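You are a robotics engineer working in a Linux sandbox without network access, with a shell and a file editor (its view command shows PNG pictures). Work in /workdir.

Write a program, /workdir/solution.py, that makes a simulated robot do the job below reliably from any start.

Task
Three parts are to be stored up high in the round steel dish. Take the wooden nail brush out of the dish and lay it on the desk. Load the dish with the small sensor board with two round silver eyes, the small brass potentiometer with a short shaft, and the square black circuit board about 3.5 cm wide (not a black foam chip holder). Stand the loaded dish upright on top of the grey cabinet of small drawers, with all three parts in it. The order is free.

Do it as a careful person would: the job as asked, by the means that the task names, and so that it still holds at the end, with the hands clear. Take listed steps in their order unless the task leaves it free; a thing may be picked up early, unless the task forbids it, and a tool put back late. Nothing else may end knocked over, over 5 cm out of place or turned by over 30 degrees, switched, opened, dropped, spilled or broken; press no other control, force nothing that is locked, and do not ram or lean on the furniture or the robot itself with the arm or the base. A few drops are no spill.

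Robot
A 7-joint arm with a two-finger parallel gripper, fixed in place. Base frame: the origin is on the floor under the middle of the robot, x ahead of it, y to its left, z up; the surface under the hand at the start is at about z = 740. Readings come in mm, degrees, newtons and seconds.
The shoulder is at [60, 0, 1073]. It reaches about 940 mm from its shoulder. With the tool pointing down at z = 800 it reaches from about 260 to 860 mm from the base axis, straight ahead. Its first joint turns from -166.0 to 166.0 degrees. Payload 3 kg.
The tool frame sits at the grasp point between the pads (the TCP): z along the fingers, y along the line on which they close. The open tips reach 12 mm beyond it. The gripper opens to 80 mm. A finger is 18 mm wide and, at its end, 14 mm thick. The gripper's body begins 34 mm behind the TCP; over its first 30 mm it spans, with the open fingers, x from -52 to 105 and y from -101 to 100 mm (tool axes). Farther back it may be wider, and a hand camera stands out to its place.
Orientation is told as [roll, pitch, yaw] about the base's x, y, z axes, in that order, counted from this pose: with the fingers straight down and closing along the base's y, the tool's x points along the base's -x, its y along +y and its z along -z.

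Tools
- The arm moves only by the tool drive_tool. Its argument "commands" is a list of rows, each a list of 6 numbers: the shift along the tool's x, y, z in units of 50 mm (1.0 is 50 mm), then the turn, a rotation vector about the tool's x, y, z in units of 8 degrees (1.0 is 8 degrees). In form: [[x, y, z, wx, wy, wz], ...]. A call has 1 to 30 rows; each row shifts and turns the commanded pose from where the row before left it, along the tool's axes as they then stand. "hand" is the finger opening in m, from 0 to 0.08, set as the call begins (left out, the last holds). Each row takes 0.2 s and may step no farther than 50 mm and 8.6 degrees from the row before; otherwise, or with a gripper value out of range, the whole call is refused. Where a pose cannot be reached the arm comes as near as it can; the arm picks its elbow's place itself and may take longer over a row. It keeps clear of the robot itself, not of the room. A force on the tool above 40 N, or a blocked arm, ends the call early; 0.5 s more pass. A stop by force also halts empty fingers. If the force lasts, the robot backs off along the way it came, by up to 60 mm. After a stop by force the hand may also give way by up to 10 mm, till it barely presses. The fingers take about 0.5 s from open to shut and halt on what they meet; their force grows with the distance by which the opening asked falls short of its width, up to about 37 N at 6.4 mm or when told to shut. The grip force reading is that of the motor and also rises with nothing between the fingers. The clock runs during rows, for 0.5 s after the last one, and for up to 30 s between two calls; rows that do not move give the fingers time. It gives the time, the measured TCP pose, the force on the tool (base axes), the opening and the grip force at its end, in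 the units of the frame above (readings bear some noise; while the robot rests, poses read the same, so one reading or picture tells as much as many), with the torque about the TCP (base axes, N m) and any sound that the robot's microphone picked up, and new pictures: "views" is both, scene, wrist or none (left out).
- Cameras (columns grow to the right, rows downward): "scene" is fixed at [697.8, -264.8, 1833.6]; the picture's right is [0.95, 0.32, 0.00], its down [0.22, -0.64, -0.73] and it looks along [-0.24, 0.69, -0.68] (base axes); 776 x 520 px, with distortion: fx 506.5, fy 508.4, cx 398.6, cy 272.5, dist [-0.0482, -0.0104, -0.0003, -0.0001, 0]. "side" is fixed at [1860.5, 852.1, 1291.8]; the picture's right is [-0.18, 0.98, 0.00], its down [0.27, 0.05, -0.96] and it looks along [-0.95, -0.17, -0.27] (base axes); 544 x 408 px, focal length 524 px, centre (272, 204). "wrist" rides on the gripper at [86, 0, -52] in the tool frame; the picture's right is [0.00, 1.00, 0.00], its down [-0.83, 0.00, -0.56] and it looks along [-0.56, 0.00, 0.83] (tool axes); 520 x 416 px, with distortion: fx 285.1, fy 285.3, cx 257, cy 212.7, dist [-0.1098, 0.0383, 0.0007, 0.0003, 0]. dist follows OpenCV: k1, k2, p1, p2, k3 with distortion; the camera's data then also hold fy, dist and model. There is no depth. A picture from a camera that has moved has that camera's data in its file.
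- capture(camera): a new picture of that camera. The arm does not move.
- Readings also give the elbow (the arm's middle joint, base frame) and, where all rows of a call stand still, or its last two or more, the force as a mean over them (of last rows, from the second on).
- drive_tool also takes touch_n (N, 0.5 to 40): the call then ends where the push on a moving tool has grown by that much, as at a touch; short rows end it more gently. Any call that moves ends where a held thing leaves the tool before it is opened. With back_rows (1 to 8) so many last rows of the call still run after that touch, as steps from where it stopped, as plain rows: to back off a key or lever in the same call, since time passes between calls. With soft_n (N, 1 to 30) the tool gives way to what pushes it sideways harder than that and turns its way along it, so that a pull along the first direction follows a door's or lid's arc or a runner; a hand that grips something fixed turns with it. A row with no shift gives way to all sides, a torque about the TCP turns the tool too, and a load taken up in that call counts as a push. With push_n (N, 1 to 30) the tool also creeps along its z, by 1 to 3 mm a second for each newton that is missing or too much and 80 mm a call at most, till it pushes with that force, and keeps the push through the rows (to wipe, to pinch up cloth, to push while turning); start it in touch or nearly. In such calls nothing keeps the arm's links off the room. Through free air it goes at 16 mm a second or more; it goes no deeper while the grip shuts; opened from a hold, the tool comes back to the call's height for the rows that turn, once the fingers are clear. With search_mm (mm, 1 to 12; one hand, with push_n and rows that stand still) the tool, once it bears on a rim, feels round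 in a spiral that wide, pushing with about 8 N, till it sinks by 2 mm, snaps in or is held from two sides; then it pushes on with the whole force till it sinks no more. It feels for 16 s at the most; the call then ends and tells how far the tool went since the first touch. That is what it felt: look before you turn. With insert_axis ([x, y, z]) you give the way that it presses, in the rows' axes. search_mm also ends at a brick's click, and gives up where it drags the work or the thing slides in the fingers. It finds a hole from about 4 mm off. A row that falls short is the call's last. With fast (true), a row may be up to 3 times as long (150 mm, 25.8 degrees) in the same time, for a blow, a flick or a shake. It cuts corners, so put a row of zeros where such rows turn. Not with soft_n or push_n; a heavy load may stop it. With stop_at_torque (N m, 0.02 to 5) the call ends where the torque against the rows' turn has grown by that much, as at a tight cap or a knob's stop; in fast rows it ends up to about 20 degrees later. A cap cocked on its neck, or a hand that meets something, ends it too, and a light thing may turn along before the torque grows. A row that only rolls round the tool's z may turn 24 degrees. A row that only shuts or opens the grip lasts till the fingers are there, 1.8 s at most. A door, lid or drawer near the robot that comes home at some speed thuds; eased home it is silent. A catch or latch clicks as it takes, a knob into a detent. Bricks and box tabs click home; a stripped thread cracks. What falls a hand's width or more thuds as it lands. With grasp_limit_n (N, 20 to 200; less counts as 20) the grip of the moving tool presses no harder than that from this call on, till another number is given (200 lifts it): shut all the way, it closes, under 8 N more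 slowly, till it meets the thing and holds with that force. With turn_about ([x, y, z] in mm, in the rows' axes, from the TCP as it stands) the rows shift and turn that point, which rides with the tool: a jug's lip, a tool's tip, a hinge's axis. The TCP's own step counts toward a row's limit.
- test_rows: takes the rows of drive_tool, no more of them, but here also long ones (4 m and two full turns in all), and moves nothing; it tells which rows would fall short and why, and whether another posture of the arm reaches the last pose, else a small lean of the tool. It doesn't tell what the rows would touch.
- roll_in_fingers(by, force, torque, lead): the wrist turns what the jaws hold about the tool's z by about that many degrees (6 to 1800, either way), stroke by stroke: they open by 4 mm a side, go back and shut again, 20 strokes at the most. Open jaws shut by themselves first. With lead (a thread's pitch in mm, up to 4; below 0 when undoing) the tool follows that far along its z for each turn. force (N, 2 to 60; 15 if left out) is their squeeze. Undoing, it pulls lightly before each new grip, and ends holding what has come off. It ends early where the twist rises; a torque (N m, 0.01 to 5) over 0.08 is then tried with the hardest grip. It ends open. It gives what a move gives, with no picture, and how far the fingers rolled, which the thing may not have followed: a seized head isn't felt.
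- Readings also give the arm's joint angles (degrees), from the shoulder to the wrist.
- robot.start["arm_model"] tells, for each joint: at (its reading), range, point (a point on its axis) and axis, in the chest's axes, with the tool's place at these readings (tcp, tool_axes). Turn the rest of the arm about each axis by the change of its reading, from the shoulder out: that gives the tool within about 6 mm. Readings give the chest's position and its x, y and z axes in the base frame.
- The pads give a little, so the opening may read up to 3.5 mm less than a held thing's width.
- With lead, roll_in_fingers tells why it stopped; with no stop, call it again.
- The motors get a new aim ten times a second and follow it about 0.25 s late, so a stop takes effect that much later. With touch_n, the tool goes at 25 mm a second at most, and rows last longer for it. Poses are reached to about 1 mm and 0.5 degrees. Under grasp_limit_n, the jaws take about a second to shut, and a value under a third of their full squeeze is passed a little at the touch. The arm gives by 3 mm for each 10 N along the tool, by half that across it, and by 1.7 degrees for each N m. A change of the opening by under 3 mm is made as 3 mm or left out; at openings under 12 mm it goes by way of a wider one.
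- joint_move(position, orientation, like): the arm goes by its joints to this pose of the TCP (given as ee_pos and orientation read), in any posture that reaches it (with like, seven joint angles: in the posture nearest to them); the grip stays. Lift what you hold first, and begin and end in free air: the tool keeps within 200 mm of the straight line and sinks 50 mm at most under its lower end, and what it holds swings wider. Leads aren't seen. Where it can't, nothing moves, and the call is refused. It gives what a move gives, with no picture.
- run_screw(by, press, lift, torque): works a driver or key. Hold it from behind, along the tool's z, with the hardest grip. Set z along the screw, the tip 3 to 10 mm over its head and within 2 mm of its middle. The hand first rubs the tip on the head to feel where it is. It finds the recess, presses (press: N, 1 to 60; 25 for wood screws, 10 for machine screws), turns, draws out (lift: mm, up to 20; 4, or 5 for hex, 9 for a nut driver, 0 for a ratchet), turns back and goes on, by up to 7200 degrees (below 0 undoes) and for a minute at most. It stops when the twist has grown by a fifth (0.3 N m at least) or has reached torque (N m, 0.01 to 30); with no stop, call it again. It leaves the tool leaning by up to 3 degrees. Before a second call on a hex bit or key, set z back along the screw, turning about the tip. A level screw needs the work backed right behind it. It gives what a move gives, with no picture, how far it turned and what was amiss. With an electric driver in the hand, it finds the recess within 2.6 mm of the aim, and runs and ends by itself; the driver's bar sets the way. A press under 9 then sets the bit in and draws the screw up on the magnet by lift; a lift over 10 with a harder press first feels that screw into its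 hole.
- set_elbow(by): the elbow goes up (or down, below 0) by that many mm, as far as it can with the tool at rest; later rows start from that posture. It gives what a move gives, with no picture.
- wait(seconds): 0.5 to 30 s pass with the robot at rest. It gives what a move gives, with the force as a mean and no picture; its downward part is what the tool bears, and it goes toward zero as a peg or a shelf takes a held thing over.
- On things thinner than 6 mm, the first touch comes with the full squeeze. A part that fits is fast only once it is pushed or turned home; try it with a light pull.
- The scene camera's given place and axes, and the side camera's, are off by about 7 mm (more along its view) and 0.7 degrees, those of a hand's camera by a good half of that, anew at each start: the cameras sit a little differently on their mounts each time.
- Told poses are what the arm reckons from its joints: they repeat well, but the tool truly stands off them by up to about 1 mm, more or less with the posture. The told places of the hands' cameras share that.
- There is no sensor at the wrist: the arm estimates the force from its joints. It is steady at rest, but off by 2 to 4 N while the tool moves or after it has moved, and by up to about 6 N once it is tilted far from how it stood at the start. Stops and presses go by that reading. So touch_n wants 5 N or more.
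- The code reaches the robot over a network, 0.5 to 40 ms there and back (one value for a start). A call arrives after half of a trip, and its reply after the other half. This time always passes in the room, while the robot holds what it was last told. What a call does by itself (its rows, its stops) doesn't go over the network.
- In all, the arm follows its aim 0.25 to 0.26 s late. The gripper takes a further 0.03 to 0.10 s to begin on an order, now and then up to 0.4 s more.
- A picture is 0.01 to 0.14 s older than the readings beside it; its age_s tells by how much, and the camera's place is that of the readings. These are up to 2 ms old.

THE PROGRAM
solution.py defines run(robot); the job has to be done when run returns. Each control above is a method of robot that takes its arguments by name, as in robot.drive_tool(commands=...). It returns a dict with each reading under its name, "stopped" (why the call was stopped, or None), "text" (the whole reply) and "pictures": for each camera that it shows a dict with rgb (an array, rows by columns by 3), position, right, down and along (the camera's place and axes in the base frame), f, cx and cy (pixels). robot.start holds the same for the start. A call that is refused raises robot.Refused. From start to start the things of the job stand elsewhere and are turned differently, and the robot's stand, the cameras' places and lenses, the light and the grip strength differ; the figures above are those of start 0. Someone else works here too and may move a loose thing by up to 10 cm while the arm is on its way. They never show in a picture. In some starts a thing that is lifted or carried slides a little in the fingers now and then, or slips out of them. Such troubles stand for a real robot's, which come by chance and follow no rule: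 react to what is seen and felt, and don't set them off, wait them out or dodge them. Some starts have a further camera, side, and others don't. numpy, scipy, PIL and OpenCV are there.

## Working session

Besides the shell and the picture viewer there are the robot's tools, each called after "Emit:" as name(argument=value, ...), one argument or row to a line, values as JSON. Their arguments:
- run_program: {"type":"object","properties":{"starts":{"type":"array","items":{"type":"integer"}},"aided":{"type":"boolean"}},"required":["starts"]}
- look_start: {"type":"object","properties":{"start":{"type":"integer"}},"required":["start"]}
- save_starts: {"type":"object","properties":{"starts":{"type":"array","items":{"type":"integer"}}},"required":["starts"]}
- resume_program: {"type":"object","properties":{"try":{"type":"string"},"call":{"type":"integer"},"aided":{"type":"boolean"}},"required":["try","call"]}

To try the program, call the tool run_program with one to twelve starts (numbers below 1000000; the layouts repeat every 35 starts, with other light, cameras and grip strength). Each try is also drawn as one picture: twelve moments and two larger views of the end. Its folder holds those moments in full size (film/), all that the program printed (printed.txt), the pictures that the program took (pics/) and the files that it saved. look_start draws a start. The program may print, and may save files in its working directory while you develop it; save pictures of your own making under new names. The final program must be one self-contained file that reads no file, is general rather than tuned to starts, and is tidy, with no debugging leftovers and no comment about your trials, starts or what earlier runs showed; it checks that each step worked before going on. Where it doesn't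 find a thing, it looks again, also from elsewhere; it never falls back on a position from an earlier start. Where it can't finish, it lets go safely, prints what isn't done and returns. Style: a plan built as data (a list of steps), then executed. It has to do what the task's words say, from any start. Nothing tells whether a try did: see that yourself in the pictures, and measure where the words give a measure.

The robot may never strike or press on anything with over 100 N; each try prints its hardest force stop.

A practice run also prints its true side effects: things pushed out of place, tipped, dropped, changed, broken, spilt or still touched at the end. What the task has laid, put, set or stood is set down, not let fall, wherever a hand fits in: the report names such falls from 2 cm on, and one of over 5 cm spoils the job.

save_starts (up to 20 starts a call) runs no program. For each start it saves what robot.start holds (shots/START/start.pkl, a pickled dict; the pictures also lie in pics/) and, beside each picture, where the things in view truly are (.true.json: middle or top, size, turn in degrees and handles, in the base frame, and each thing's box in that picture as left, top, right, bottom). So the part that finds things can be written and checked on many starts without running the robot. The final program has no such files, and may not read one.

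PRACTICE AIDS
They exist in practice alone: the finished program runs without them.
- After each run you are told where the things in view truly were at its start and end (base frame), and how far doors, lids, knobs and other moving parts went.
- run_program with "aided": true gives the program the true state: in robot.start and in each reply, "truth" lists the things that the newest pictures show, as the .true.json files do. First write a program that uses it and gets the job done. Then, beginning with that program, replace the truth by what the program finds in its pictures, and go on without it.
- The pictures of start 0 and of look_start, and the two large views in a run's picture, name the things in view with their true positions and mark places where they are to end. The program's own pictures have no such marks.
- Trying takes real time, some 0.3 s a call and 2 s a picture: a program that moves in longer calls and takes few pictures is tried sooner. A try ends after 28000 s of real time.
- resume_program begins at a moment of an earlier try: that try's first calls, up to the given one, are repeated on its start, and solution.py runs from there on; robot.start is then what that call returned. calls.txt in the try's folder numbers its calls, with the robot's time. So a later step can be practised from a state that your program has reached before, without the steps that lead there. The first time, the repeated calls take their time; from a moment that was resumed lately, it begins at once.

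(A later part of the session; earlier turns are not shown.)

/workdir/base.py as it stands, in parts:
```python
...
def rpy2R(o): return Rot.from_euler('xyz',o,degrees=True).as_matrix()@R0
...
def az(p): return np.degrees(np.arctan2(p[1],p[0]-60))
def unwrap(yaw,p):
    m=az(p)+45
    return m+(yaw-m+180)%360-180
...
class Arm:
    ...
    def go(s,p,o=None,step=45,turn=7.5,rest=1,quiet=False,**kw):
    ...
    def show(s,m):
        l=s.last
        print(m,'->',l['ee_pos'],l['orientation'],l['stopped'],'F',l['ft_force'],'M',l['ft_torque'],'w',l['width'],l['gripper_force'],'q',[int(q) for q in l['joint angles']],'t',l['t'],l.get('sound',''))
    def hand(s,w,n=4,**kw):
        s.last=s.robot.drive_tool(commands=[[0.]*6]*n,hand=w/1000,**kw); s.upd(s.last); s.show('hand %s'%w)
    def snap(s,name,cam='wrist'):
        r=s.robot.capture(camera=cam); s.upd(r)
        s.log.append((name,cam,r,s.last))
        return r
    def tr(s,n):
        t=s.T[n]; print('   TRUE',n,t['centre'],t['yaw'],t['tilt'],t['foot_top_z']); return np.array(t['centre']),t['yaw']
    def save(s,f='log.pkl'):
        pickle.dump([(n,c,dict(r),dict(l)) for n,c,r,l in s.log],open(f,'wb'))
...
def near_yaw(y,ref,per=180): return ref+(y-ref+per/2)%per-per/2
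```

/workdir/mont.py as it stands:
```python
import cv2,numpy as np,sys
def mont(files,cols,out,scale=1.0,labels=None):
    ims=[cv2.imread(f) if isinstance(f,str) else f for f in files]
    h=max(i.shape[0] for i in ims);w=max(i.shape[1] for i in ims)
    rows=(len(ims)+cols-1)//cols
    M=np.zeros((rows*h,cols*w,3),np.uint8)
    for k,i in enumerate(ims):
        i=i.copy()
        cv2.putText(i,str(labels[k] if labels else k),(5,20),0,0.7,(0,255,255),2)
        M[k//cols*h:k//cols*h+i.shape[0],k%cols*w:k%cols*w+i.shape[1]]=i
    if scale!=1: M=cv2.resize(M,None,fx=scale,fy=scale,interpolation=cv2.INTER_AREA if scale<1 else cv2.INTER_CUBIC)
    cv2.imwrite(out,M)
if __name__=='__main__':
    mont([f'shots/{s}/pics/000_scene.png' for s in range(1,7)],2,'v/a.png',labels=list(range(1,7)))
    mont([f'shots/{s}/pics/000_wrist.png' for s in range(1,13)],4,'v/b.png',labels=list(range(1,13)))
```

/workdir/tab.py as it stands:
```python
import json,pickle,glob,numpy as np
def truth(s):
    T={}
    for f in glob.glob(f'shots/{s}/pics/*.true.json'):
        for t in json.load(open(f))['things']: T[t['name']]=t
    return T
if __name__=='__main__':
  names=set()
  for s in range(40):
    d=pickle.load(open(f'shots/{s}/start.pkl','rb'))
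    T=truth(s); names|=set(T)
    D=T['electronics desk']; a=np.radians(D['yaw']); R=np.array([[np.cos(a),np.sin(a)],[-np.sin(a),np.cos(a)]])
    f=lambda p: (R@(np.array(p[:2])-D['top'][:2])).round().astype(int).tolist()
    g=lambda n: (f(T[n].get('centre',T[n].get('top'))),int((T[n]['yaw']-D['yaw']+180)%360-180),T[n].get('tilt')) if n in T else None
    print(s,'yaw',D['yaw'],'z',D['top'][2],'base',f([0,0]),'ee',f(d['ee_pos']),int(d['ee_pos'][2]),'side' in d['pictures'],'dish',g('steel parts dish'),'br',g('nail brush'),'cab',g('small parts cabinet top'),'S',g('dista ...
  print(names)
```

View /workdir/runs/004_start0/film.png

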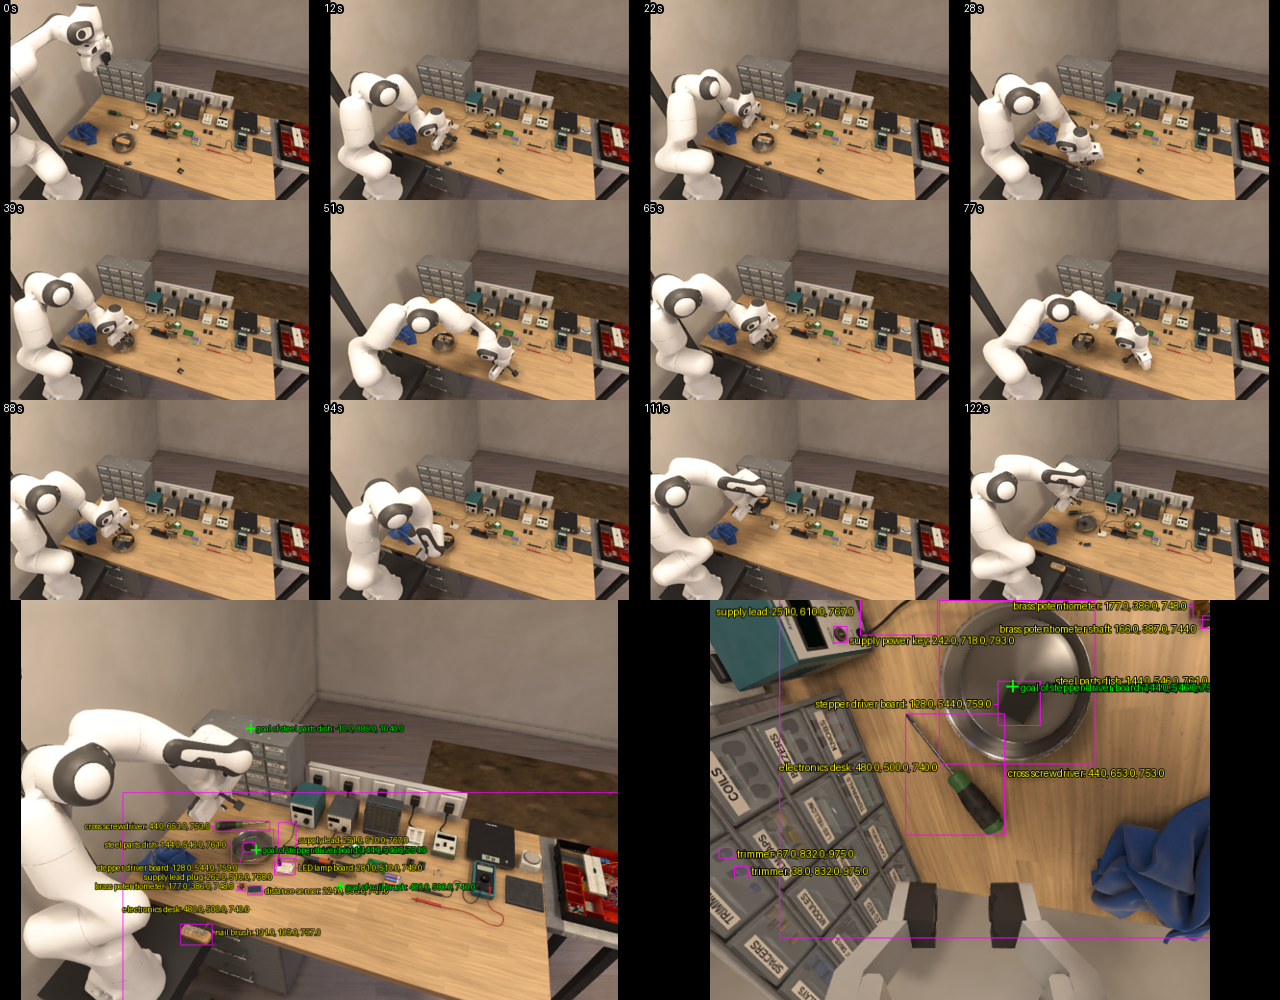

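```bash
cd /workdir; cat > kin.py <<'E'
import numpy as np, pickle
from base import *
class Kin:
    def __init__(s,start):
        m=start['arm_model']; C=np.array(start['chest position']); 
        s.at=np.array(m['at']); s.rng=np.array(m['range']); s.pt=np.array(m['point'])+C
        s.ax=np.array(m['axis']); s.ax/=np.linalg.norm(s.ax,axis=1)[:,None]
        s.tcp=np.array(m['tcp'])+C; s.Rt=np.array(m['tool_axes']).T
    def fk(s,q):
        Rs=Rot.from_rotvec(s.ax*np.radians(q-s.at)[:,None]).as_matrix()
        R=np.eye(3);t=np.zeros(3);P=[];A=[]
        for i in range(7):
            P.append(R@s.pt[i]+t);A.append(R@s.ax[i])
            t=t+R@(s.pt[i]-Rs[i]@s.pt[i]); R=R@Rs[i]
        p=R@s.tcp+t; P=np.array(P);A=np.array(A)
        return p,R@s.Rt,np.vstack([np.cross(A,p-P).T/300,A.T]),P
    def ik(s,q,p,R,it=4):
        q=np.array(q,float)
        for _ in range(it):
            a,Ra,J,_=s.fk(q)
            e=np.r_[(p-a)/300,Rot.from_matrix(R@Ra.T).as_rotvec()]
            q=q+np.degrees(J.T@np.linalg.solve(J@J.T+1e-4*np.eye(6),e))
        return q
    def path(s,q,p0,o0,p1,o1):
        n=int(max(1,np.linalg.norm(p1-p0)/15,np.linalg.norm(o1-o0)/4))
        for i in range(1,n+1): q=s.ik(q,p0+(p1-p0)*i/n,rpy2R(o0+(o1-o0)*i/n),2)
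        return q
if __name__=='__main__':
    import re
    st=pickle.load(open('shots/0/start.pkl','rb')); k=Kin(st)
    q=np.array(st['joint angles']);p=np.array(st['ee_pos']);o=np.array(st['orientation'])
    for l in open('runs/004_start0/printed.txt'):
        m=re.search(r'-> (\[.*?\]) (\[.*?\]).* q (\[.*?\])',l)
        if not m: continue
        p1,o1,q1=[np.array(eval(x),float) for x in m.groups()]
        o1[2]=unwrap(o1[2],p1)
        if np.linalg.norm(p1-p)>15: print(p1,o1,q1.astype(int),(k.path(q,p,o,p1,o1)-q1).round().astype(int))
        q,p,o=k.ik(q1,p1,rpy2R(o1)),p1,o1
E
python3 kin.py
```

```text
[200.3 390.1 849.3] [ -0.2  -0.1 179.9] [  92    4  -21  153    5   21 -113] [ 4  1 -4  1  1  1 -1]
[200.1 390.1 778. ] [ -0.2  -0.1 179.9] [  87   18  -12  150   21   11 -125] [-1  1  0  1  0  0  0]
[200.  389.8 840.4] [  0.2   0.2 179.9] [  93    6  -22  153    6   20 -114] [ 2  1 -2  0  1  1  0]
[ 40.2 540.  840.3] [  0.2   0.2 179.9] [105  21 -12 129   8  30 -93] [ 1  0 -1  0  1  1 -1]
[ 39.8 539.9 780. ] [  0.2   0.1 179.9] [103  29 -10 127  12  23 -96] [ 0  1  1  0 -1  1  0]
[ 40.1 540.1 755.5] [  0.2   0.1 179.8] [102  33  -8 126  12  21 -96] [ 0  0 -1  0  1  0 -1]
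[ 39.8 539.4 859.4] [  0.2   0.1 179.8] [106  18 -13 129   7  32 -93] [-1  1  1  0  0  1  0]
[289.9 268.3 849.8] [ -0.1  -0.1 115.9] [ 82  -4 -34 164  -7  18 -61] [ 4  0 -5  1 -2  1  0]
[290.9 268.1 775.2] [ -0.1   0.  116. ] [ 75  15 -16 159  39   6 -96] [-1  1  1  1 -1  0  1]
[289.9 267.8 752.2] [ -0.1   0.  116. ] [  66   20   -6  157   46    3 -102] [ 1  1 -1  0  1  0 -1]
[289.9 268.1 829.7] [ -0.1   0.  116. ] [ 92   1 -41 164   3  14 -69] [ 4  0 -4  0  1  1  0]
[199.6 390.4 829.3] [ -0.1  -0.1 160.3] [ 99   9 -26 153  13  18 -99] [-1  0  1  0 -1  1  0]
[200.1 397.  803. ] [ -2.3  -0.6 160.6] [  92   14  -17  152   23   12 -107] [ 3  1 -2  0  2  1 -2]
[199.7 389.9 859.3] [ -2.3  -0.6 160.5] [ 98   2 -27 155   4  20 -93] [ 1  0 -1  0  1  0 -1]
[607.2 327.9 851.5] [ -0.2   0.  161. ] [  58   36  -29  106   25   43 -146] [0 0 0 1 0 0 0]
[606.2 328.4 774.3] [ -0.2   0.  161. ] [  54   44  -24  104   28   36 -148] [ 1  1 -1  0  1  1  0]
[607.6 328.  752.4] [ -0.2   0.  161. ] [  54   47  -23  103   30   35 -149] [-1  0  1  0 -1  0  1]
[607.  327.4 828.8] [ -0.3   0.1 161. ] [  57   38  -28  106   26   41 -147] [0 0 0 0 0 0 0]
[233.  378.4 830.4] [ -0.2   0.  160.3] [  98    9  -29  152   14   19 -105] [ 1  1 -1  1  1  0  0]
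[233.  378.5 785.5] [ -0.1  -0.1 160.3] [  90   18  -19  150   26   13 -114] [ 1  0 -1  0  2  1 -1]
[232.6 377.7 859.6] [ -0.2  -0.1 160.3] [ 97   3 -31 153   4  23 -97] [ 2  0 -2  1  1  1 -1]
[577.6 389.5 850.1] [ 0.1  0.  46. ] [ 74  43 -42 102  38  49 -32] [0 0 0 1 0 0 0]
[577.5 388.  775.2] [ 0.1 -0.1 46.1] [ 71  51 -37 100  43  43 -35] [0 0 0 1 0 0 0]
[577.1 389.1 752.3] [ 0.   0.  46.1] [ 69  53 -35  99  44  41 -35] [1 1 0 0 0 1 0]
[577.5 389.2 829.6] [ 0.1  0.  46.1] [ 73  45 -40 102  39  47 -32] [ 0  0  0  1  0  0 -1]
[168.3 402.1 828.6] [  0.1   0.2 160. ] [100   9 -23 152  10  19 -92] [ 1  0 -1  1  1  0 -1]
[169.3 403.3 802.2] [ -1.    0.3 159.8] [ 98  14 -19 152  19  13 -98] [-1  1  0  0 -1  1  0]
[168.7 400.8 859.7] [ -1.    0.3 159.8] [103   2 -27 154   2  22 -86] [ 1  1 -2  0  1  0 -1]
[169.5 324.4 853.5] [-16.7   0.  160. ] [ 72   0 -18 165 -82  -4 -22] [-15   0  12   0  -5  -1   2]
[173.1 314.3 802.1] [-19.6  -0.2 160.4] [  35   13   25  151 -152    3   50] [ 9  0 -6  0 -7 -1 10]
[176.5 323.6 774.7] [-19.6  -0.1 160.4] [  32   20   26  149 -150    7   45] [ 4  0 -2  0 -2  0  4]
[177.  323.  804.8] [-19.8   0.1 160.5] [  32   13   26  151 -147    3   43] [1 1 0 0 0 0 1]
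[177.4 321.9 852.8] [-19.9   0.  160.5] [  37    3   19  154 -134   -5   31] [ 2  0 -1  0 -2  0  2]
[ 177.5  323.1 1003.1] [-19.8  -0.2 160.5] [  39  -15   23  142 -163  -33   70] [  51  -30  -50   30  130   66 -139]
[ 149.9  394.8 1000.7] [-20.8   0.  163.8] [  14   -8   57  132 -165  -32   78] [ 22   2 -17   0 -10   0  10]
[ 104.8  505.9 1001.9] [-24.5  -1.1 164.7] [ -49  -14  128  113 -163  -33   86] [ 84  32 -64   4 -58  -4  53]
```

```bash
cd /workdir; python3 - <<'E'
s=open('base.py').read()
s=s.replace("print(m,'->',l['ee_pos'],l['orientation'],l['stopped'],'F',l['ft_force'],'M',l['ft_torque'],","print(m,'->',l['ee_pos'],l['orientation'],(l['stopped'] or '')[:60],'F',l['ft_force'],")
open('base.py','w').write(s)
E
cat base.py > solution.py; cat >> solution.py <<'E'
def run(robot):
    a=Arm(robot)
    n='stepper driver board'
    a.go([500,330,950],[0,0,60]); a.last=robot.set_elbow(by=150); a.show('elbow')
    for off,dz in [(0,0.),(0,-1.),(0,1.5),(90,0.),(90,-1.),(90,1.5),(90,3),(45,0)]:
        a.snap('x'); c,y=a.tr(n)
        y=near_yaw(y+off,az(c)+45); print('=== off',off,'dz',dz)
        a.go([c[0],c[1],810],[0,0,y],hand=.056,quiet=True)
        a.go([c[0],c[1],760],step=20,quiet=True)
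        a.go([c[0],c[1],748],touch_n=5,step=2)
        a.go(a.p+(dz+0.7)*Z,rest=2)
        a.hand(0); a.tr(n)
        a.go([c[0],c[1],775],step=10); a.snap(f'{off} {dz}'); a.tr(n)
        a.go([c[0],c[1],757],step=10,quiet=True)
        a.go([c[0],c[1],748],touch_n=5,step=2,quiet=True)
        a.hand(56); a.go([c[0],c[1],830],quiet=True)
    for o,w in [([0,20,20],0),([0,35,20],0),([0,45,20],0),([0,55,20],0),([0,-20,20],0),([0,-30,20],0),([0,-40,20],0),([20,0,100],0),([30,0,100],0),([-30,0,100],0),([-40,0,100],0)]:
        a.go([660,370,880],o,hand=w,quiet=True)
        a.go([660,370,800],quiet=True)
        a.go([660,370,745],touch_n=5,step=3)
        a.go([660,370,880],quiet=True)
    a.save()
E
```

```text
(no output)
```

Emit:
run_program(
  starts=[18],
  aided=true,
)

```text
start 18: the program ran to its end; ended at 195 s after 142 calls; force stops 1, the hardest at 40 N; side effects: driver jumper cap tipped; driver jumper cap was pushed out of place; driver jumper cap came off; picture: runs/005_start18/film.png
truly, at the start (base frame, mm): nail brush middle [200.0, 390.0, 771.0], turned 0.0 degrees; electronics desk top [480.0, 500.0, 740.0], turned 0.0 degrees; distance sensor middle [428.0, 476.0, 747.0], turned -85.0 degrees; parts dish top [200.0, 390.0, 754.0], turned 0.0 degrees; brass potentiometer middle [461.0, 322.0, 748.0], turned 23.0 degrees; stepper driver board middle [324.0, 430.0, 744.0], turned -155.0 degrees; steel parts dish middle [200.0, 390.0, 761.0], turned 0.0 degrees; small parts cabinet top top [-10.0, 885.0, 1040.0], turned 0.0 degrees
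truly, at the end (base frame, mm): nail brush middle [200.0, 390.0, 771.0], turned 0.0 degrees; electronics desk top [480.0, 500.0, 740.0], turned 0.0 degrees; distance sensor middle [428.0, 476.0, 747.0], turned -85.0 degrees; parts dish top [199.0, 390.0, 754.0], turned 0.0 degrees; brass potentiometer middle [461.0, 322.0, 748.0], turned 23.0 degrees; stepper driver board middle [326.0, 441.0, 744.0], turned 159.0 degrees; steel parts dish middle [199.0, 390.0, 761.0], turned 0.0 degrees; small parts cabinet top top [-10.0, 885.0, 1040.0], turned 0.0 degrees; green rechargeable cell middle [650.0, 546.0, 748.0], turned 0.0 degrees; orange rechargeable cell middle [650.0, 561.0, 748.0], turned 0.0 degrees; red probe middle [765.0, 528.0, 745.0], turned 0.0 degrees; cell tray middle [650.0, 570.0, 744.0], turned 0.0 degrees; blue rechargeable cell middle [650.0, 576.0, 748.0], turned 0.0 degrees; purple rechargeable cell middle [650.0, 591.0, 748.0], turned 0.0 degrees; black probe middle [765.0, 570.0, 745.0], turned 0.0 degrees; blinker kit board middle [585.0, 620.0, 746.0], turned 0.0 degrees
truly, parts that move: brass potentiometer shaft turns from 0 (shut) to 300 (open) degrees: 0 at the start, 0 to 0 on the way, 0 at the end
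0, 442.0, 745.0] 159.0 2 [740.0, 750.0]
go [320. 429. 775.] [ 0.  -0.2 69.1] -> [319.5, 429.0, 775.3] [0.0, -0.2, 69.1]  F [0.2, -0.2, 1.0] w 31.0 27.0 q [54, 26, 3, 135, -5, 18, -6] t 109.0 
   TRUE stepper driver board [324.0, 442.0, 767.0] 159.0 2 [762.0, 772.0]
hand 56 -> [320.6, 428.9, 752.6] [-0.2, -0.6, 69.0]  F [-0.4, -0.1, 0.8] w 56.0 0.1 q [54, 29, 3, 134, -5, 15, -5] t 113.4 
go [660. 370. 745.] [-0.1 20.1 20. ] -> [659.6, 370.3, 754.6] [-0.1, 20.1, 20.0] stopped in row 18: the force on the tool changed by as much  F [0.6, -0.3, 1.8] w 0.0 18.8 q [32, 67, -3, 54, 7, 77, 8] t 122.3 
go [660. 370. 745.] [ 0.  27.4 20. ] -> [658.3, 368.8, 800.0] [0.0, 27.4, 20.0]  F [-1.4, 0.9, 1.0] w 0.0 18.9 q [29, 78, 1, 28, 3, 100, 10] t 127.2 
go [660. 370. 745.] [ 0.1 27.1 20. ] -> [657.9, 368.9, 794.2] [0.0, 27.2, 20.0]  F [0.1, 1.4, 1.6] w 0.0 19.1 q [28, 81, 5, 24, 0, 101, 10] t 132.0 
go [660. 370. 745.] [ 0.1 27.  20. ] -> [658.3, 368.6, 788.0] [0.1, 27.1, 20.0]  F [0.3, 1.2, 2.7] w 0.0 19.0 q [28, 81, 4, 25, 0, 100, 10] t 137.8 
go [660. 370. 745.] [ -0.1 -20.   20.1] -> [660.2, 369.9, 754.9] [-0.1, -19.9, 20.1] stopped in row 18: the force on the tool changed by as much  F [0.5, 0.4, 1.1] w 0.0 18.9 q [34, 49, -3, 101, -9, 10, 21] t 147.6 
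go [660. 370. 745.] [  0. -30.  20.] -> [659.2, 369.1, 755.2] [0.0, -29.9, 19.9] stopped in row 18: the force on the tool changed by as much  F [0.8, 0.1, 1.3] w 0.0 19.3 q [41, 51, -11, 105, -12, -5, 28] t 155.3 
go [660. 370. 745.] [  0.4 -40.   19.6] -> [659.5, 370.1, 763.7] [0.4, -39.8, 19.6] stopped in row 15: the force on the tool changed by as much  F [1.6, -0.3, 1.6] w 0.0 19.1 q [51, 54, -21, 108, -8, -18, 33] t 162.4 
go [660. 370. 745.] [19.9  0.1 99.8] -> [660.6, 370.3, 756.0] [19.9, 0.1, 99.8] stopped in row 17: the force on the tool changed by as much  F [-0.1, 1.2, 2.5] w 0.0 19.1 q [9, 73, 39, 55, -31, 79, -58] t 172.4 
go [660. 370. 745.] [ 28.4  -0.1 100. ] -> [658.0, 368.8, 794.1] [28.6, -0.1, 100.0]  F [-1.4, 2.1, 1.8] w 0.0 19.0 q [22, 82, 25, 25, -15, 101, -67] t 177.9 
go [660. 370. 745.] [-30.    0.2 100. ] -> [659.8, 369.7, 757.6] [-30.0, 0.2, 100.0] stopped in row 17: the force on the tool changed by as much  F [0.4, -0.4, 1.5] w 0.0 19.0 q [30, 50, -3, 98, -64, 7, -8] t 187.0 
go [660. 370. 745.] [-40.1   0.   99.9] -> [659.7, 370.0, 773.4] [-39.7, 0.0, 100.0] stopped in row 11: the force on the tool passed its limit at F [1.7, -1.3, 0.2] w 10.1 0.0 q [40, 49, -15, 94, -97, 4, 30] t 193.2
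```

```bash
cd /workdir; cut -c1-200 runs/005_start18/printed.txt | sed 's/stopped in row/stop/; s/: the force on the tool changed by as much//; s/ q \[.*//; s/^go .* ->/go/' | head -78; python3 - <<'E'
import pickle,cv2
from mont import mont
L=pickle.load(open('runs/005_start18/log.pkl','rb'))
for n,c,r,l in L:
    T={t['name']:t for t in r['truth']}
    for k in T:
        if 'jumper' in k: print(n,T[k],T['stepper driver board']['centre'],T['stepper driver board']['yaw'])
L=[x for x in L if x[0]!='x']
mont([cv2.resize(r['pictures']['wrist']['rgb'][250:416,157:357,::-1],None,fx=2,fy=2,interpolation=cv2.INTER_CUBIC) for n,c,r,l in L],4,'v/a.png',labels=[n for n,c,r,l in L])
E
```

```text
go [500.2, 330.0, 949.6] [0.1, -0.2, 60.0]  F [-0.2, 0.0, 1.8] w 79.9 0.0
elbow -> [500.0, 330.3, 949.8] [0.1, -0.2, 59.9]  F [-0.1, 0.1, 1.7] w 79.9 0.1
   TRUE stepper driver board [324.0, 430.0, 744.0] -155.0 0 [740.0, 749.0]
=== off 0 dz 0.0
go [324.2, 430.3, 752.7] [-0.2, 0.2, 25.3] stop 6 a F [-0.1, -0.1, 2.7] w 56.0 0.2
go [324.1, 430.3, 752.7] [-0.3, 0.2, 25.3]  F [0.0, 0.0, 2.5] w 56.0 0.0
hand 0 -> [324.1, 430.3, 753.1] [-0.3, 0.2, 25.2]  F [0.5, 0.8, 2.6] w 32.9 27.1
   TRUE stepper driver board [324.0, 430.0, 744.0] -155.0 0 [740.0, 749.0]
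go [323.9, 430.1, 775.6] [-0.3, 0.2, 25.2]  F [0.3, -0.2, -0.3] w 32.9 27.7
   TRUE stepper driver board [324.0, 430.0, 767.0] -155.0 0 [762.0, 771.0]
hand 56 -> [324.3, 430.3, 752.4] [-0.2, 0.2, 25.2]  F [0.5, 0.4, 0.9] w 56.0 0.0
   TRUE stepper driver board [324.0, 430.0, 744.0] -155.0 0 [740.0, 749.0]
=== off 0 dz -1.0
go [323.6, 430.1, 752.5] [-0.1, 0.2, 24.8] stop 7 a F [-0.2, -1.8, 2.6] w 55.8 0.1
go [323.7, 430.2, 752.5] [-0.1, 0.2, 24.7]  F [0.1, -1.1, 1.9] w 56.0 0.0
hand 0 -> [323.7, 430.3, 752.5] [-0.1, 0.2, 24.7]  F [0.1, -1.2, 1.4] w 32.9 26.8
   TRUE stepper driver board [324.0, 430.0, 744.0] -155.0 0 [740.0, 749.0]
go [323.5, 429.7, 774.3] [-0.1, 0.2, 24.8]  F [-0.4, 0.2, 0.9] w 32.9 26.5
   TRUE stepper driver board [324.0, 430.0, 766.0] -155.0 0 [762.0, 770.0]
hand 56 -> [323.7, 429.5, 752.5] [-0.1, 0.2, 24.8]  F [-0.2, 1.3, 2.2] w 56.0 0.1
   TRUE stepper driver board [324.0, 430.0, 744.0] -155.0 0 [740.0, 749.0]
=== off 0 dz 1.5
go [323.8, 429.7, 752.5] [0.0, 0.0, 24.8] stop 7 a F [-0.5, 0.2, 2.7] w 56.0 0.0
go [323.6, 430.0, 754.5] [0.0, 0.0, 24.8]  F [-0.6, 0.4, 1.1] w 56.0 0.0
hand 0 -> [323.6, 430.0, 754.4] [0.0, 0.0, 25.3]  F [-0.8, 0.5, 1.0] w 21.6 27.3
   TRUE stepper driver board [324.0, 430.0, 744.0] -155.0 0 [740.0, 749.0]
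go [323.7, 429.6, 775.0] [0.0, 0.0, 25.3]  F [0.5, 0.2, 0.0] w 21.6 27.5
   TRUE stepper driver board [324.0, 430.0, 765.0] -155.0 0 [761.0, 770.0]
hand 56 -> [324.1, 429.7, 754.2] [-0.1, 0.0, 25.3]  F [0.8, -0.2, 1.5] w 55.6 0.0
   TRUE stepper driver board [324.0, 430.0, 744.0] -155.0 0 [740.0, 749.0]
=== off 90 dz 0.0
go [323.5, 429.8, 753.1] [0.5, 0.1, 114.7] stop 7 a F [-1.3, 1.7, 1.3] w 55.6 0.1
go [323.7, 429.3, 753.6] [0.2, -0.1, 114.7]  F [-0.8, 0.9, 0.9] w 55.6 0.0
hand 0 -> [323.5, 429.0, 754.1] [0.1, -0.1, 114.7]  F [-0.2, -0.1, 1.3] w 28.1 27.2
   TRUE stepper driver board [322.0, 429.0, 744.0] -155.0 1 [740.0, 749.0]
go [324.3, 430.1, 774.3] [0.2, -0.1, 114.7]  F [-0.4, 0.6, 0.1] w 28.1 26.8
   TRUE stepper driver board [323.0, 430.0, 765.0] -155.0 1 [760.0, 769.0]
hand 56 -> [324.2, 430.3, 753.9] [0.2, -0.1, 114.7]  F [1.8, 1.4, 0.8] w 56.0 0.0
   TRUE stepper driver board [323.0, 430.0, 744.0] -155.0 0 [740.0, 749.0]
=== off 90 dz -1.0
go [323.0, 430.7, 754.5] [-0.3, 0.2, 115.2] stop 5 a F [0.8, 0.3, 2.8] w 56.0 0.1
go [323.0, 430.6, 754.6] [-0.4, 0.2, 115.2]  F [0.7, 0.5, 2.8] w 56.0 0.1
hand 0 -> [322.5, 430.4, 754.3] [-0.1, 0.2, 115.3]  F [-0.5, 0.7, 1.6] w 28.1 27.2
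   TRUE stepper driver board [321.0, 430.0, 744.0] -156.0 0 [740.0, 749.0]
go [322.5, 429.8, 774.3] [-0.1, 0.2, 115.2]  F [0.2, 1.0, 0.5] w 28.1 26.9
   TRUE stepper driver board [322.0, 429.0, 765.0] -156.0 0 [760.0, 769.0]
hand 56 -> [323.6, 430.5, 754.2] [-0.1, 0.2, 115.3]  F [-0.4, 0.7, 2.3] w 56.0 0.0
   TRUE stepper driver board [323.0, 430.0, 744.0] -156.0 0 [740.0, 749.0]
=== off 90 dz 1.5
go [323.4, 430.6, 753.8] [0.0, -0.4, 113.9] stop 6 a F [1.0, -0.4, 2.2] w 56.0 0.0
go [322.8, 430.0, 756.3] [-0.1, -0.4, 113.9]  F [-0.2, -0.1, 0.7] w 56.0 0.0
hand 0 -> [322.8, 430.0, 756.3] [-0.1, -0.4, 113.9]  F [-0.1, -0.1, 0.8] w 27.0 27.1
   TRUE stepper driver board [321.0, 429.0, 744.0] -156.0 0 [740.0, 749.0]
go [323.4, 430.1, 774.4] [-0.1, -0.4, 113.9]  F [-0.6, 0.5, 0.9] w 27.0 26.7
   TRUE stepper driver board [322.0, 429.0, 763.0] -156.0 0 [758.0, 767.0]
hand 56 -> [323.2, 430.0, 756.1] [-0.1, -0.4, 113.9]  F [1.7, -1.5, 2.1] w 56.2 0.0
   TRUE stepper driver board [321.0, 429.0, 744.0] -156.0 0 [740.0, 749.0]
=== off 90 dz 3
go [321.2, 429.3, 755.0] [0.3, 0.2, 113.9] stop 5 a F [0.6, -0.4, 1.4] w 56.0 0.2
go [321.3, 429.2, 758.6] [0.2, 0.2, 113.9]  F [0.0, 0.1, 0.3] w 56.0 0.1
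hand 0 -> [321.3, 429.3, 758.7] [0.2, 0.2, 113.9]  F [-0.4, 0.2, 0.9] w 27.0 27.1
   TRUE stepper driver board [320.0, 428.0, 744.0] -156.0 1 [740.0, 749.0]
go [320.5, 429.0, 774.8] [0.2, 0.2, 113.9]  F [-0.1, 0.3, 0.0] w 27.0 27.2
   TRUE stepper driver board [319.0, 428.0, 760.0] -156.0 1 [756.0, 765.0]
hand 56 -> [321.1, 429.3, 758.4] [0.2, 0.2, 114.0]  F [1.0, 0.1, 1.1] w 56.0 0.0
   TRUE stepper driver board [320.0, 429.0, 744.0] -156.0 0 [740.0, 749.0]
=== off 45 dz 0
go [319.7, 428.8, 752.3] [0.0, -0.1, 69.1] stop 6 a F [-0.1, -0.3, 0.8] w 56.0 0.2
go [319.7, 428.9, 752.3] [0.0, -0.1, 69.1]  F [-0.1, -0.4, 0.8] w 56.0 0.1
hand 0 -> [319.7, 429.3, 752.9] [0.0, -0.2, 69.1]  F [-0.7, 0.3, 0.7] w 31.0 27.1
   TRUE stepper driver board [325.0, 442.0, 745.0] 159.0 2 [740.0, 750.0]
go [319.5, 429.0, 775.3] [0.0, -0.2, 69.1]  F [0.2, -0.2, 1.0] w 31.0 27.0
   TRUE stepper driver board [324.0, 442.0, 767.0] 159.0 2 [762.0, 772.0]
hand 56 -> [320.6, 428.9, 752.6] [-0.2, -0.6, 69.0]  F [-0.4, -0.1, 0.8] w 56.0 0.1
go [659.6, 370.3, 754.6] [-0.1, 20.1, 20.0] stop 18  F [0.6, -0.3, 1.8] w 0.0 18.8
go [658.3, 368.8, 800.0] [0.0, 27.4, 20.0]  F [-1.4, 0.9, 1.0] w 0.0 18.9
go [657.9, 368.9, 794.2] [0.0, 27.2, 20.0]  F [0.1, 1.4, 1.6] w 0.0 19.1
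go [658.3, 368.6, 788.0] [0.1, 27.1, 20.0]  F [0.3, 1.2, 2.7] w 0.0 19.0
x {'name': 'black jumper cap', 'centre': [312.0, 427.0, 747.0], 'size': [2.0, 5.0, 6.0], 'yaw': -155.0, 'tilt': 0, 'foot_top_z': [744.0, 750.0]} [324.0, 430.0, 744.0] -155.0
0 0.0 {'name': 'black jumper cap', 'centre': [312.0, 427.0, 769.0], 'size': [2.0, 5.0, 6.0], 'yaw': -155.0, 'tilt': 0, 'foot_top_z': [766.0, 772.0]} [324.0, 430.0, 767.0] -155.0
x {'name': 'black jumper cap', 'centre': [313.0, 427.0, 747.0], 'size': [2.0, 5.0, 6.0], 'yaw': -155.0, 'tilt': 0, 'foot_top_z': [744.0, 750.0]} [324.0, 430.0, 744.0] -155.0
0 -1.0 {'name': 'black jumper cap', 'centre': [312.0, 427.0, 769.0], 'size': [2.0, 5.0, 6.0], 'yaw': -155.0, 'tilt': 0, 'foot_top_z': [766.0, 771.0]} [324.0, 430.0, 766.0] -155.0
x {'name': 'black jumper cap', 'centre': [313.0, 426.0, 747.0], 'size': [2.0, 5.0, 6.0], 'yaw': -155.0, 'tilt': 0, 'foot_top_z': [744.0, 750.0]} [324.0, 430.0, 744.0] -155.0
0 1.5 {'name': 'black jumper cap', 'centre': [312.0, 427.0, 768.0], 'size': [2.0, 5.0, 6.0], 'yaw': -155.0, 'tilt': 0, 'foot_top_z': [765.0, 771.0]} [324.0, 430.0, 765.0] -155.0
x {'name': 'black jumper cap', 'centre': [313.0, 427.0, 747.0], 'size': [2.0, 5.0, 6.0], 'yaw': -155.0, 'tilt': 0, 'foot_top_z': [744.0, 750.0]} [324.0, 430.0, 744.0] -155.0
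90 0.0 {'name': 'black jumper cap', 'centre': [311.0, 427.0, 767.0], 'size': [2.0, 5.0, 6.0], 'yaw': -155.0, 'tilt': 4, 'foot_top_z': [764.0, 770.0]} [323.0, 430.0, 765.0] -155.0
x {'name': 'black jumper cap', 'centre': [311.0, 427.0, 747.0], 'size': [2.0, 5.0, 6.0], 'yaw': -155.0, 'tilt': 0, 'foot_top_z': [744.0, 750.0]} [323.0, 430.0, 744.0] -155.0
90 -1.0 {'name': 'black jumper cap', 'centre': [310.0, 426.0, 767.0], 'size': [2.0, 5.0, 6.0], 'yaw': -155.0, 'tilt': 4, 'foot_top_z': [764.0, 770.0]} [322.0, 429.0, 765.0] -156.0
x {'name': 'black jumper cap', 'centre': [311.0, 427.0, 747.0], 'size': [2.0, 5.0, 6.0], 'yaw': -156.0, 'tilt': 0, 'foot_top_z': [744.0, 750.0]} [323.0, 430.0, 744.0] -156.0
90 1.5 {'name': 'black jumper cap', 'centre': [311.0, 427.0, 765.0], 'size': [2.0, 5.0, 6.0], 'yaw': -156.0, 'tilt': 4, 'foot_top_z': [762.0, 768.0]} [322.0, 429.0, 763.0] -156.0
x {'name': 'black jumper cap', 'centre': [315.0, 419.0, 743.0], 'size': [2.0, 5.0, 6.0], 'yaw': 99.0, 'tilt': 90, 'foot_top_z': [742.0, 744.0]} [321.0, 429.0, 744.0] -156.0
90 3 {'name': 'black jumper cap', 'centre': [313.0, 418.0, 759.0], 'size': [2.0, 5.0, 6.0], 'yaw': -152.0, 'tilt': 90, 'foot_top_z': [758.0, 760.0]} [319.0, 428.0, 760.0] -156.0
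x {'name': 'black jumper cap', 'centre': [314.0, 419.0, 743.0], 'size': [2.0, 5.0, 6.0], 'yaw': 54.0, 'tilt': 90, 'foot_top_z': [742.0, 744.0]} [320.0, 429.0, 744.0] -156.0
45 0 {'name': 'black jumper cap', 'centre': [308.0, 434.0, 766.0], 'size': [2.0, 5.0, 6.0], 'yaw': -125.0, 'tilt': 89, 'foot_top_z': [765.0, 767.0]} [324.0, 442.0, 767.0] 159.0
```

View /workdir/v/a.png

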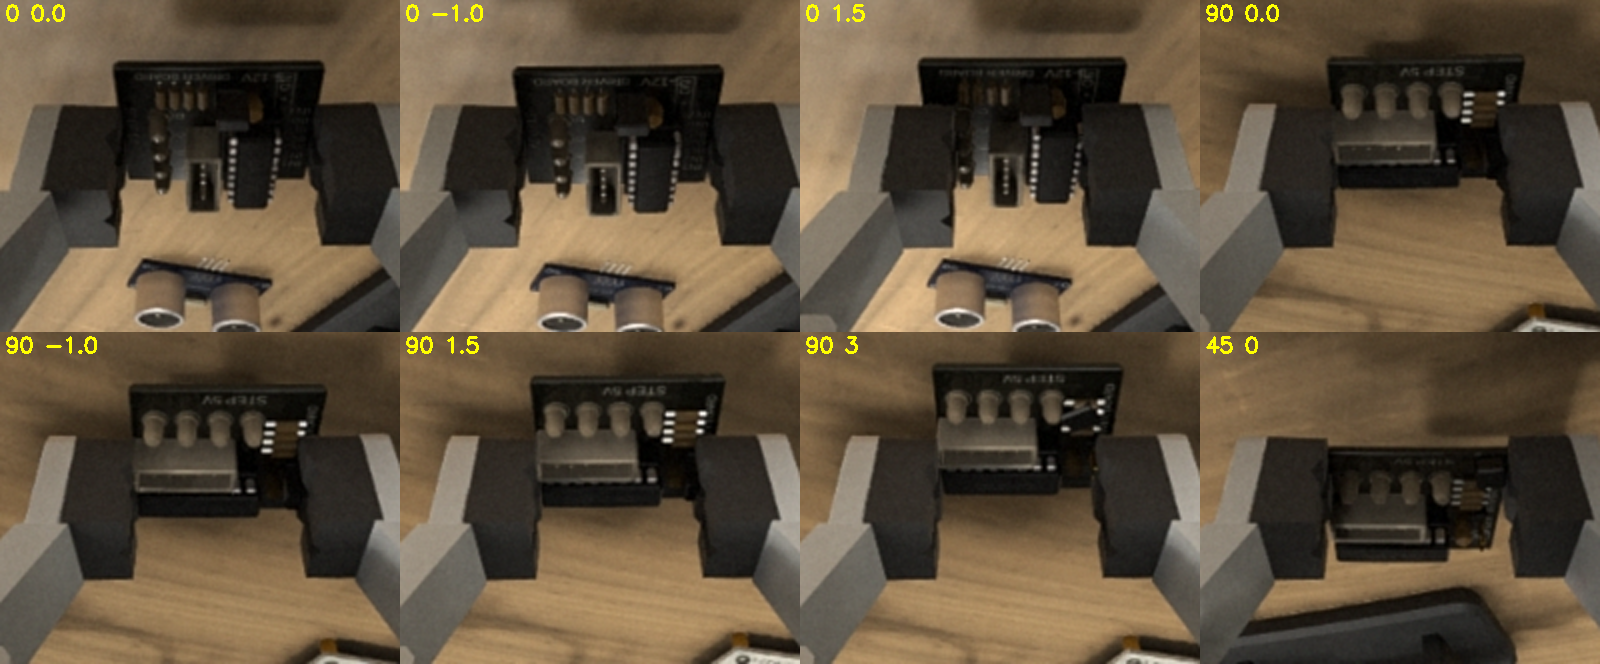

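```bash
cd /workdir; cat > t1.py <<'E'
import pickle,cv2,numpy as np
from mont import mont
L=pickle.load(open('runs/003_start0/log.pkl','rb'))
ims=[L[i][2]['pictures']['wrist']['rgb'] for i in (0,7)]+[pickle.load(open(f'shots/{s}/start.pkl','rb'))['pictures'][c]['rgb'] for s,c in ((7,'wrist'),(11,'wrist'))]
out=[]
for im in ims:
    f=np.log(cv2.GaussianBlur(im.astype(np.float32),(0,0),0.8)+8)
    sat=f[...,0]-f[...,2]; hue=f[...,1]-(0.55*f[...,0]+0.45*f[...,2]); lum=f.mean(2)
    m=(sat>0.35)&(abs(hue)<0.1)&(lum>np.log(70))
    s0,h0,l0=np.median(sat[m]),np.median(hue[m]),np.median(lum[m]); print(s0,h0,np.exp(l0))
    g=lambda x,r: cv2.applyColorMap(np.clip(128+x/r*128,0,255).astype(np.uint8),cv2.COLORMAP_TURBO)
    out+=[im[...,::-1],g(sat-s0,0.4),g(hue-h0,0.12),g(lum-l0,1.2)]
mont(out,4,'v/a.png',scale=0.9)
E
python3 t1.py
```

```text
0.66704464 0.024388313 109.167984
0.629961 0.022942066 116.805374
0.5167918 0.066084385 133.23427
0.56557584 0.02087307 163.3758
```

View /workdir/v/a.png

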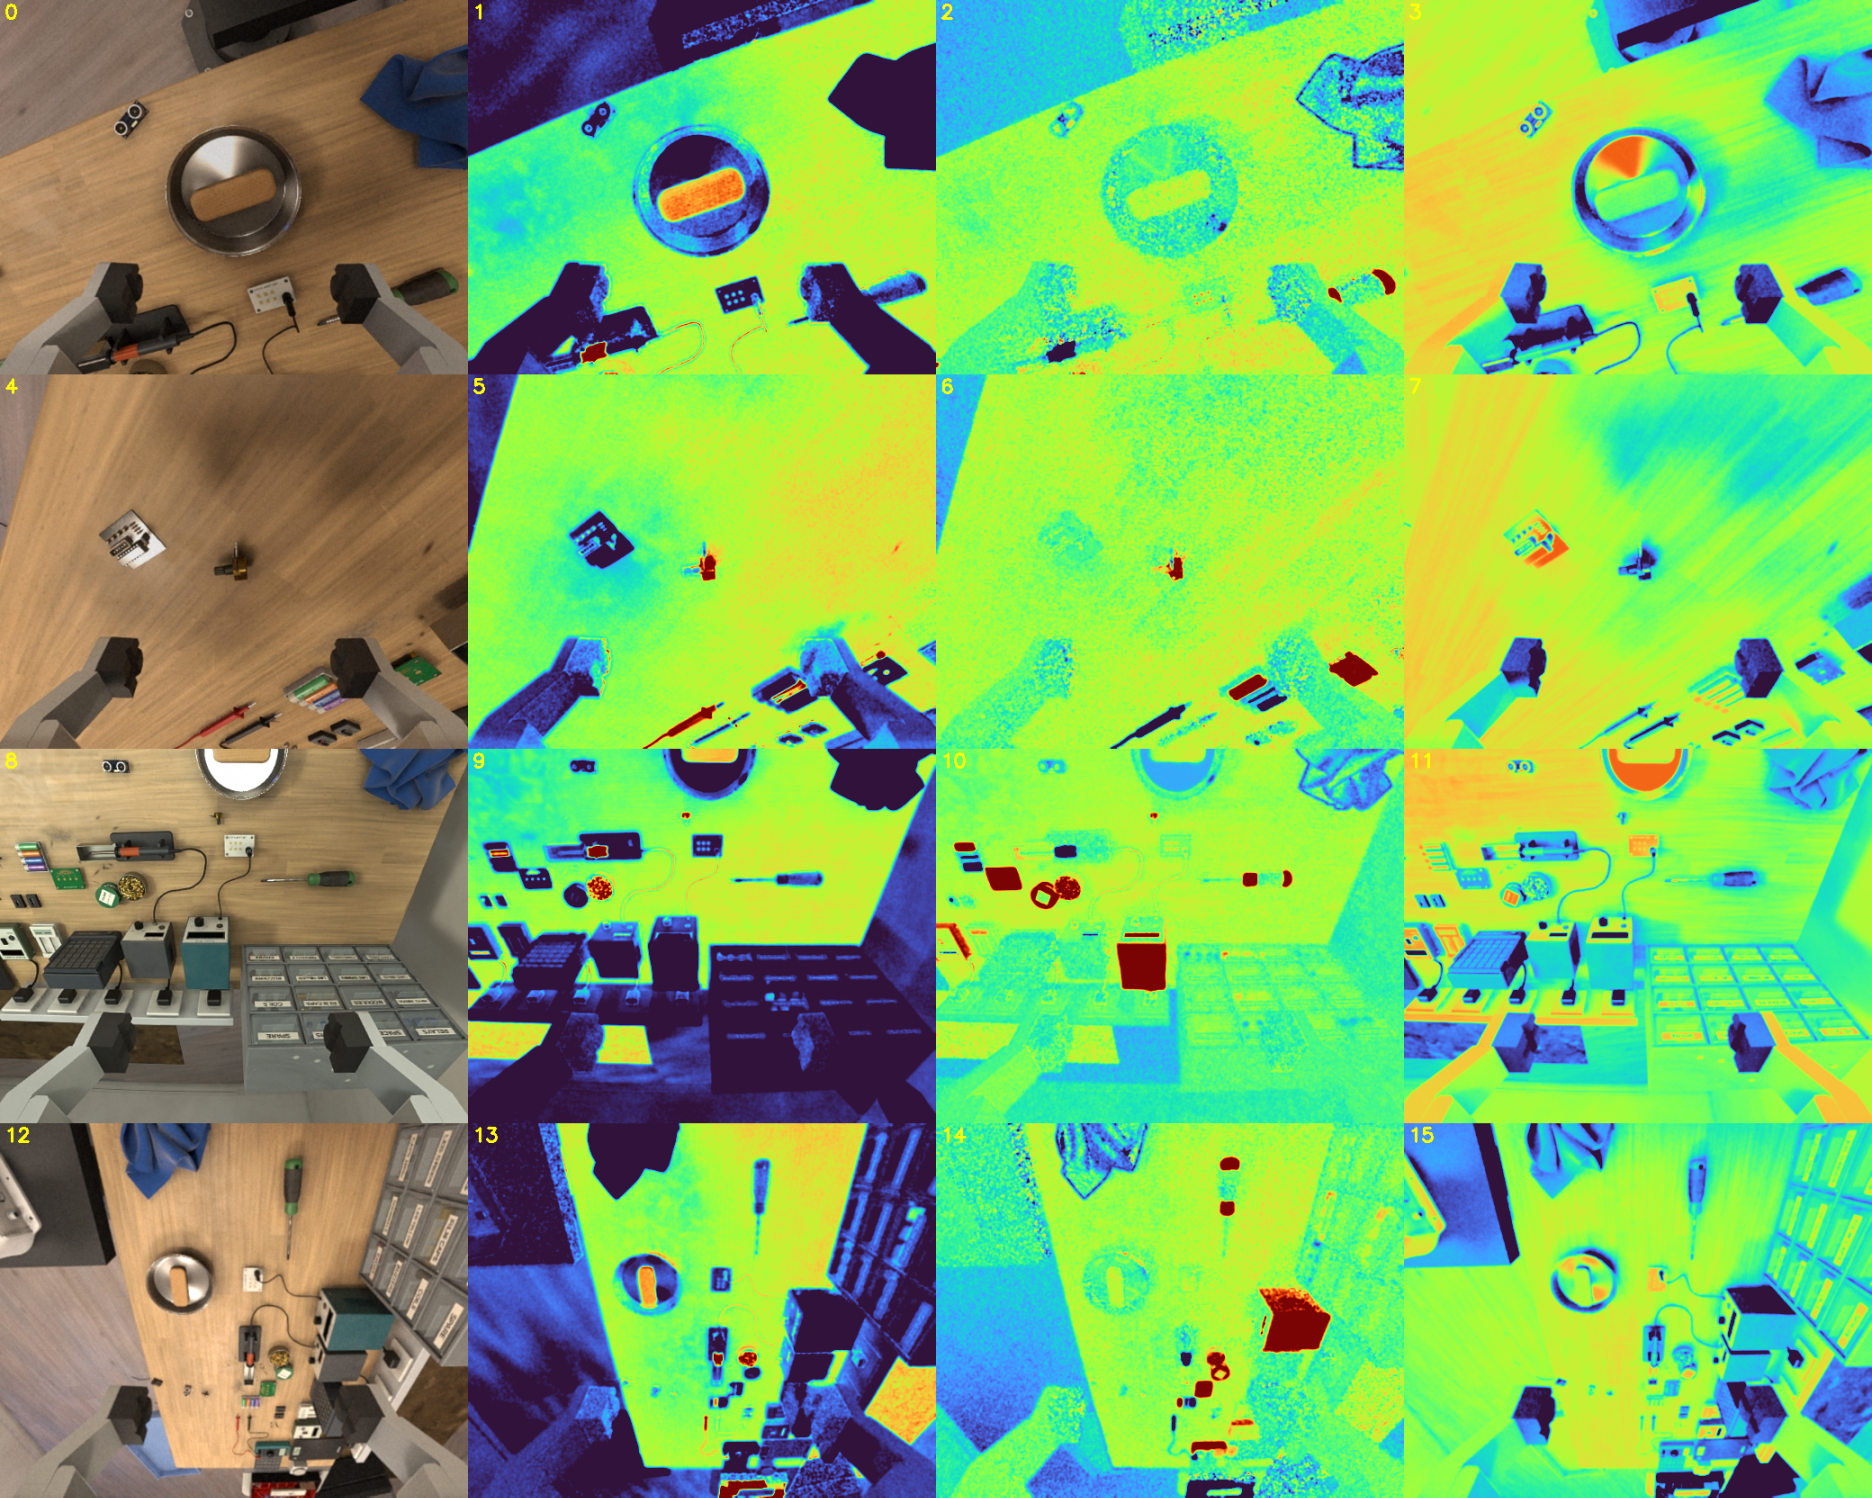

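```bash
cd /workdir; cat > t2.py <<'E'
import pickle,cv2,numpy as np
from tab import truth
np.set_printoptions(precision=2,suppress=True,linewidth=200)
def proj(p,P):
    R=np.array([p['right'],p['down'],p['along']]); K=np.array([[p['f'],0,p['cx']],[0,p.get('fy',p['f']),p['cy']],[0,0,1]])
    c=(P-p['position'])@R.T
    uv=cv2.projectPoints(c,np.zeros(3),np.zeros(3),K,np.array(p.get('dist',np.zeros(5)),float))[0][:,0]
    ok=(c[:,2]>0)&(np.hypot(c[:,0],c[:,1])<1.3*c[:,2])&(uv>0).all(1)&(uv[:,0]<p['rgb'].shape[1]-1)&(uv[:,1]<p['rgb'].shape[0]-1)
    return uv[ok].astype(int)
A={c:[] for c in('scene','wrist','side')}
for s in range(40):
    d=pickle.load(open(f'shots/{s}/start.pkl','rb')); D=truth(s)['electronics desk']; a=np.radians(D['yaw'])
    def W(x,y,z): 
        x,y=np.meshgrid(x,y); x=x.ravel();y=y.ravel()
        return np.c_[D['top'][0]+x*np.cos(a)-y*np.sin(a),D['top'][1]+x*np.sin(a)+y*np.cos(a),x*0+z]
    for c,p in d['pictures'].items():
        f=np.log(cv2.GaussianBlur(p['rgb'].astype(np.float32),(0,0),0.8)+8)
        F=np.dstack([f[...,0]-f[...,2],f[...,1]-(0.55*f[...,0]+0.45*f[...,2]),np.exp(f.mean(2))])
        uv=proj(p,W(np.arange(-500,500,10),np.arange(-240,0,10),740)); uc=proj(p,W(np.arange(-660,-320,10),np.arange(330,440,10),1040))
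        w=np.median(F[uv[:,1],uv[:,0]],0) if len(uv)>100 else np.full(3,np.nan)
        cb=np.median(F[uc[:,1],uc[:,0]],0) if len(uc)>100 else np.full(3,np.nan)
        A[c].append(np.r_[w,cb-w*[1,1,0],np.median(F[:40,:,0])-w[0],p['f'],p['rgb'].shape[1]])
for c in A:
    print(c);print(np.nanpercentile(np.array(A[c]),[0,10,50,90,100],axis=0))
E
python3 t2.py
```

```text
scene
[[  0.35   0.02 120.73  -0.48  -0.09 101.62  -0.39 404.7  776.  ]
 [  0.45   0.02 140.44  -0.47  -0.03 112.76  -0.38 451.56 776.  ]
 [  0.53   0.03 162.33  -0.43  -0.03 124.12  -0.36 526.55 776.  ]
 [  0.61   0.05 181.92  -0.37  -0.02 154.87  -0.31 631.19 776.  ]
 [  0.65   0.08 225.65  -0.26  -0.01 208.72  -0.19 684.2  776.  ]]
wrist
[[  0.35   0.01 115.45  -0.45  -0.03 110.53  -0.45 285.1  520.  ]
 [  0.42   0.01 141.04  -0.44  -0.03 113.21  -0.37 285.1  520.  ]
 [  0.5    0.03 160.89  -0.4   -0.02 123.05  -0.27 285.1  520.  ]
 [  0.6    0.04 187.39  -0.39  -0.02 133.07  -0.02 285.1  520.  ]
 [  0.71   0.06 204.09  -0.38  -0.02 134.17   0.02 285.1  520.  ]]
side
[[  0.48   0.01 121.71  -0.49  -0.04 102.26  -0.4  352.5  544.  ]
 [  0.51   0.03 134.03  -0.48  -0.04 114.48  -0.39 375.18 544.  ]
 [  0.59   0.04 153.37  -0.46  -0.03 129.39  -0.38 428.25 544.  ]
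 [  0.64   0.05 168.5   -0.43  -0.03 145.03  -0.37 507.73 544.  ]
 [  0.73   0.07 184.39  -0.39  -0.02 164.68  -0.35 560.5  544.  ]]
```

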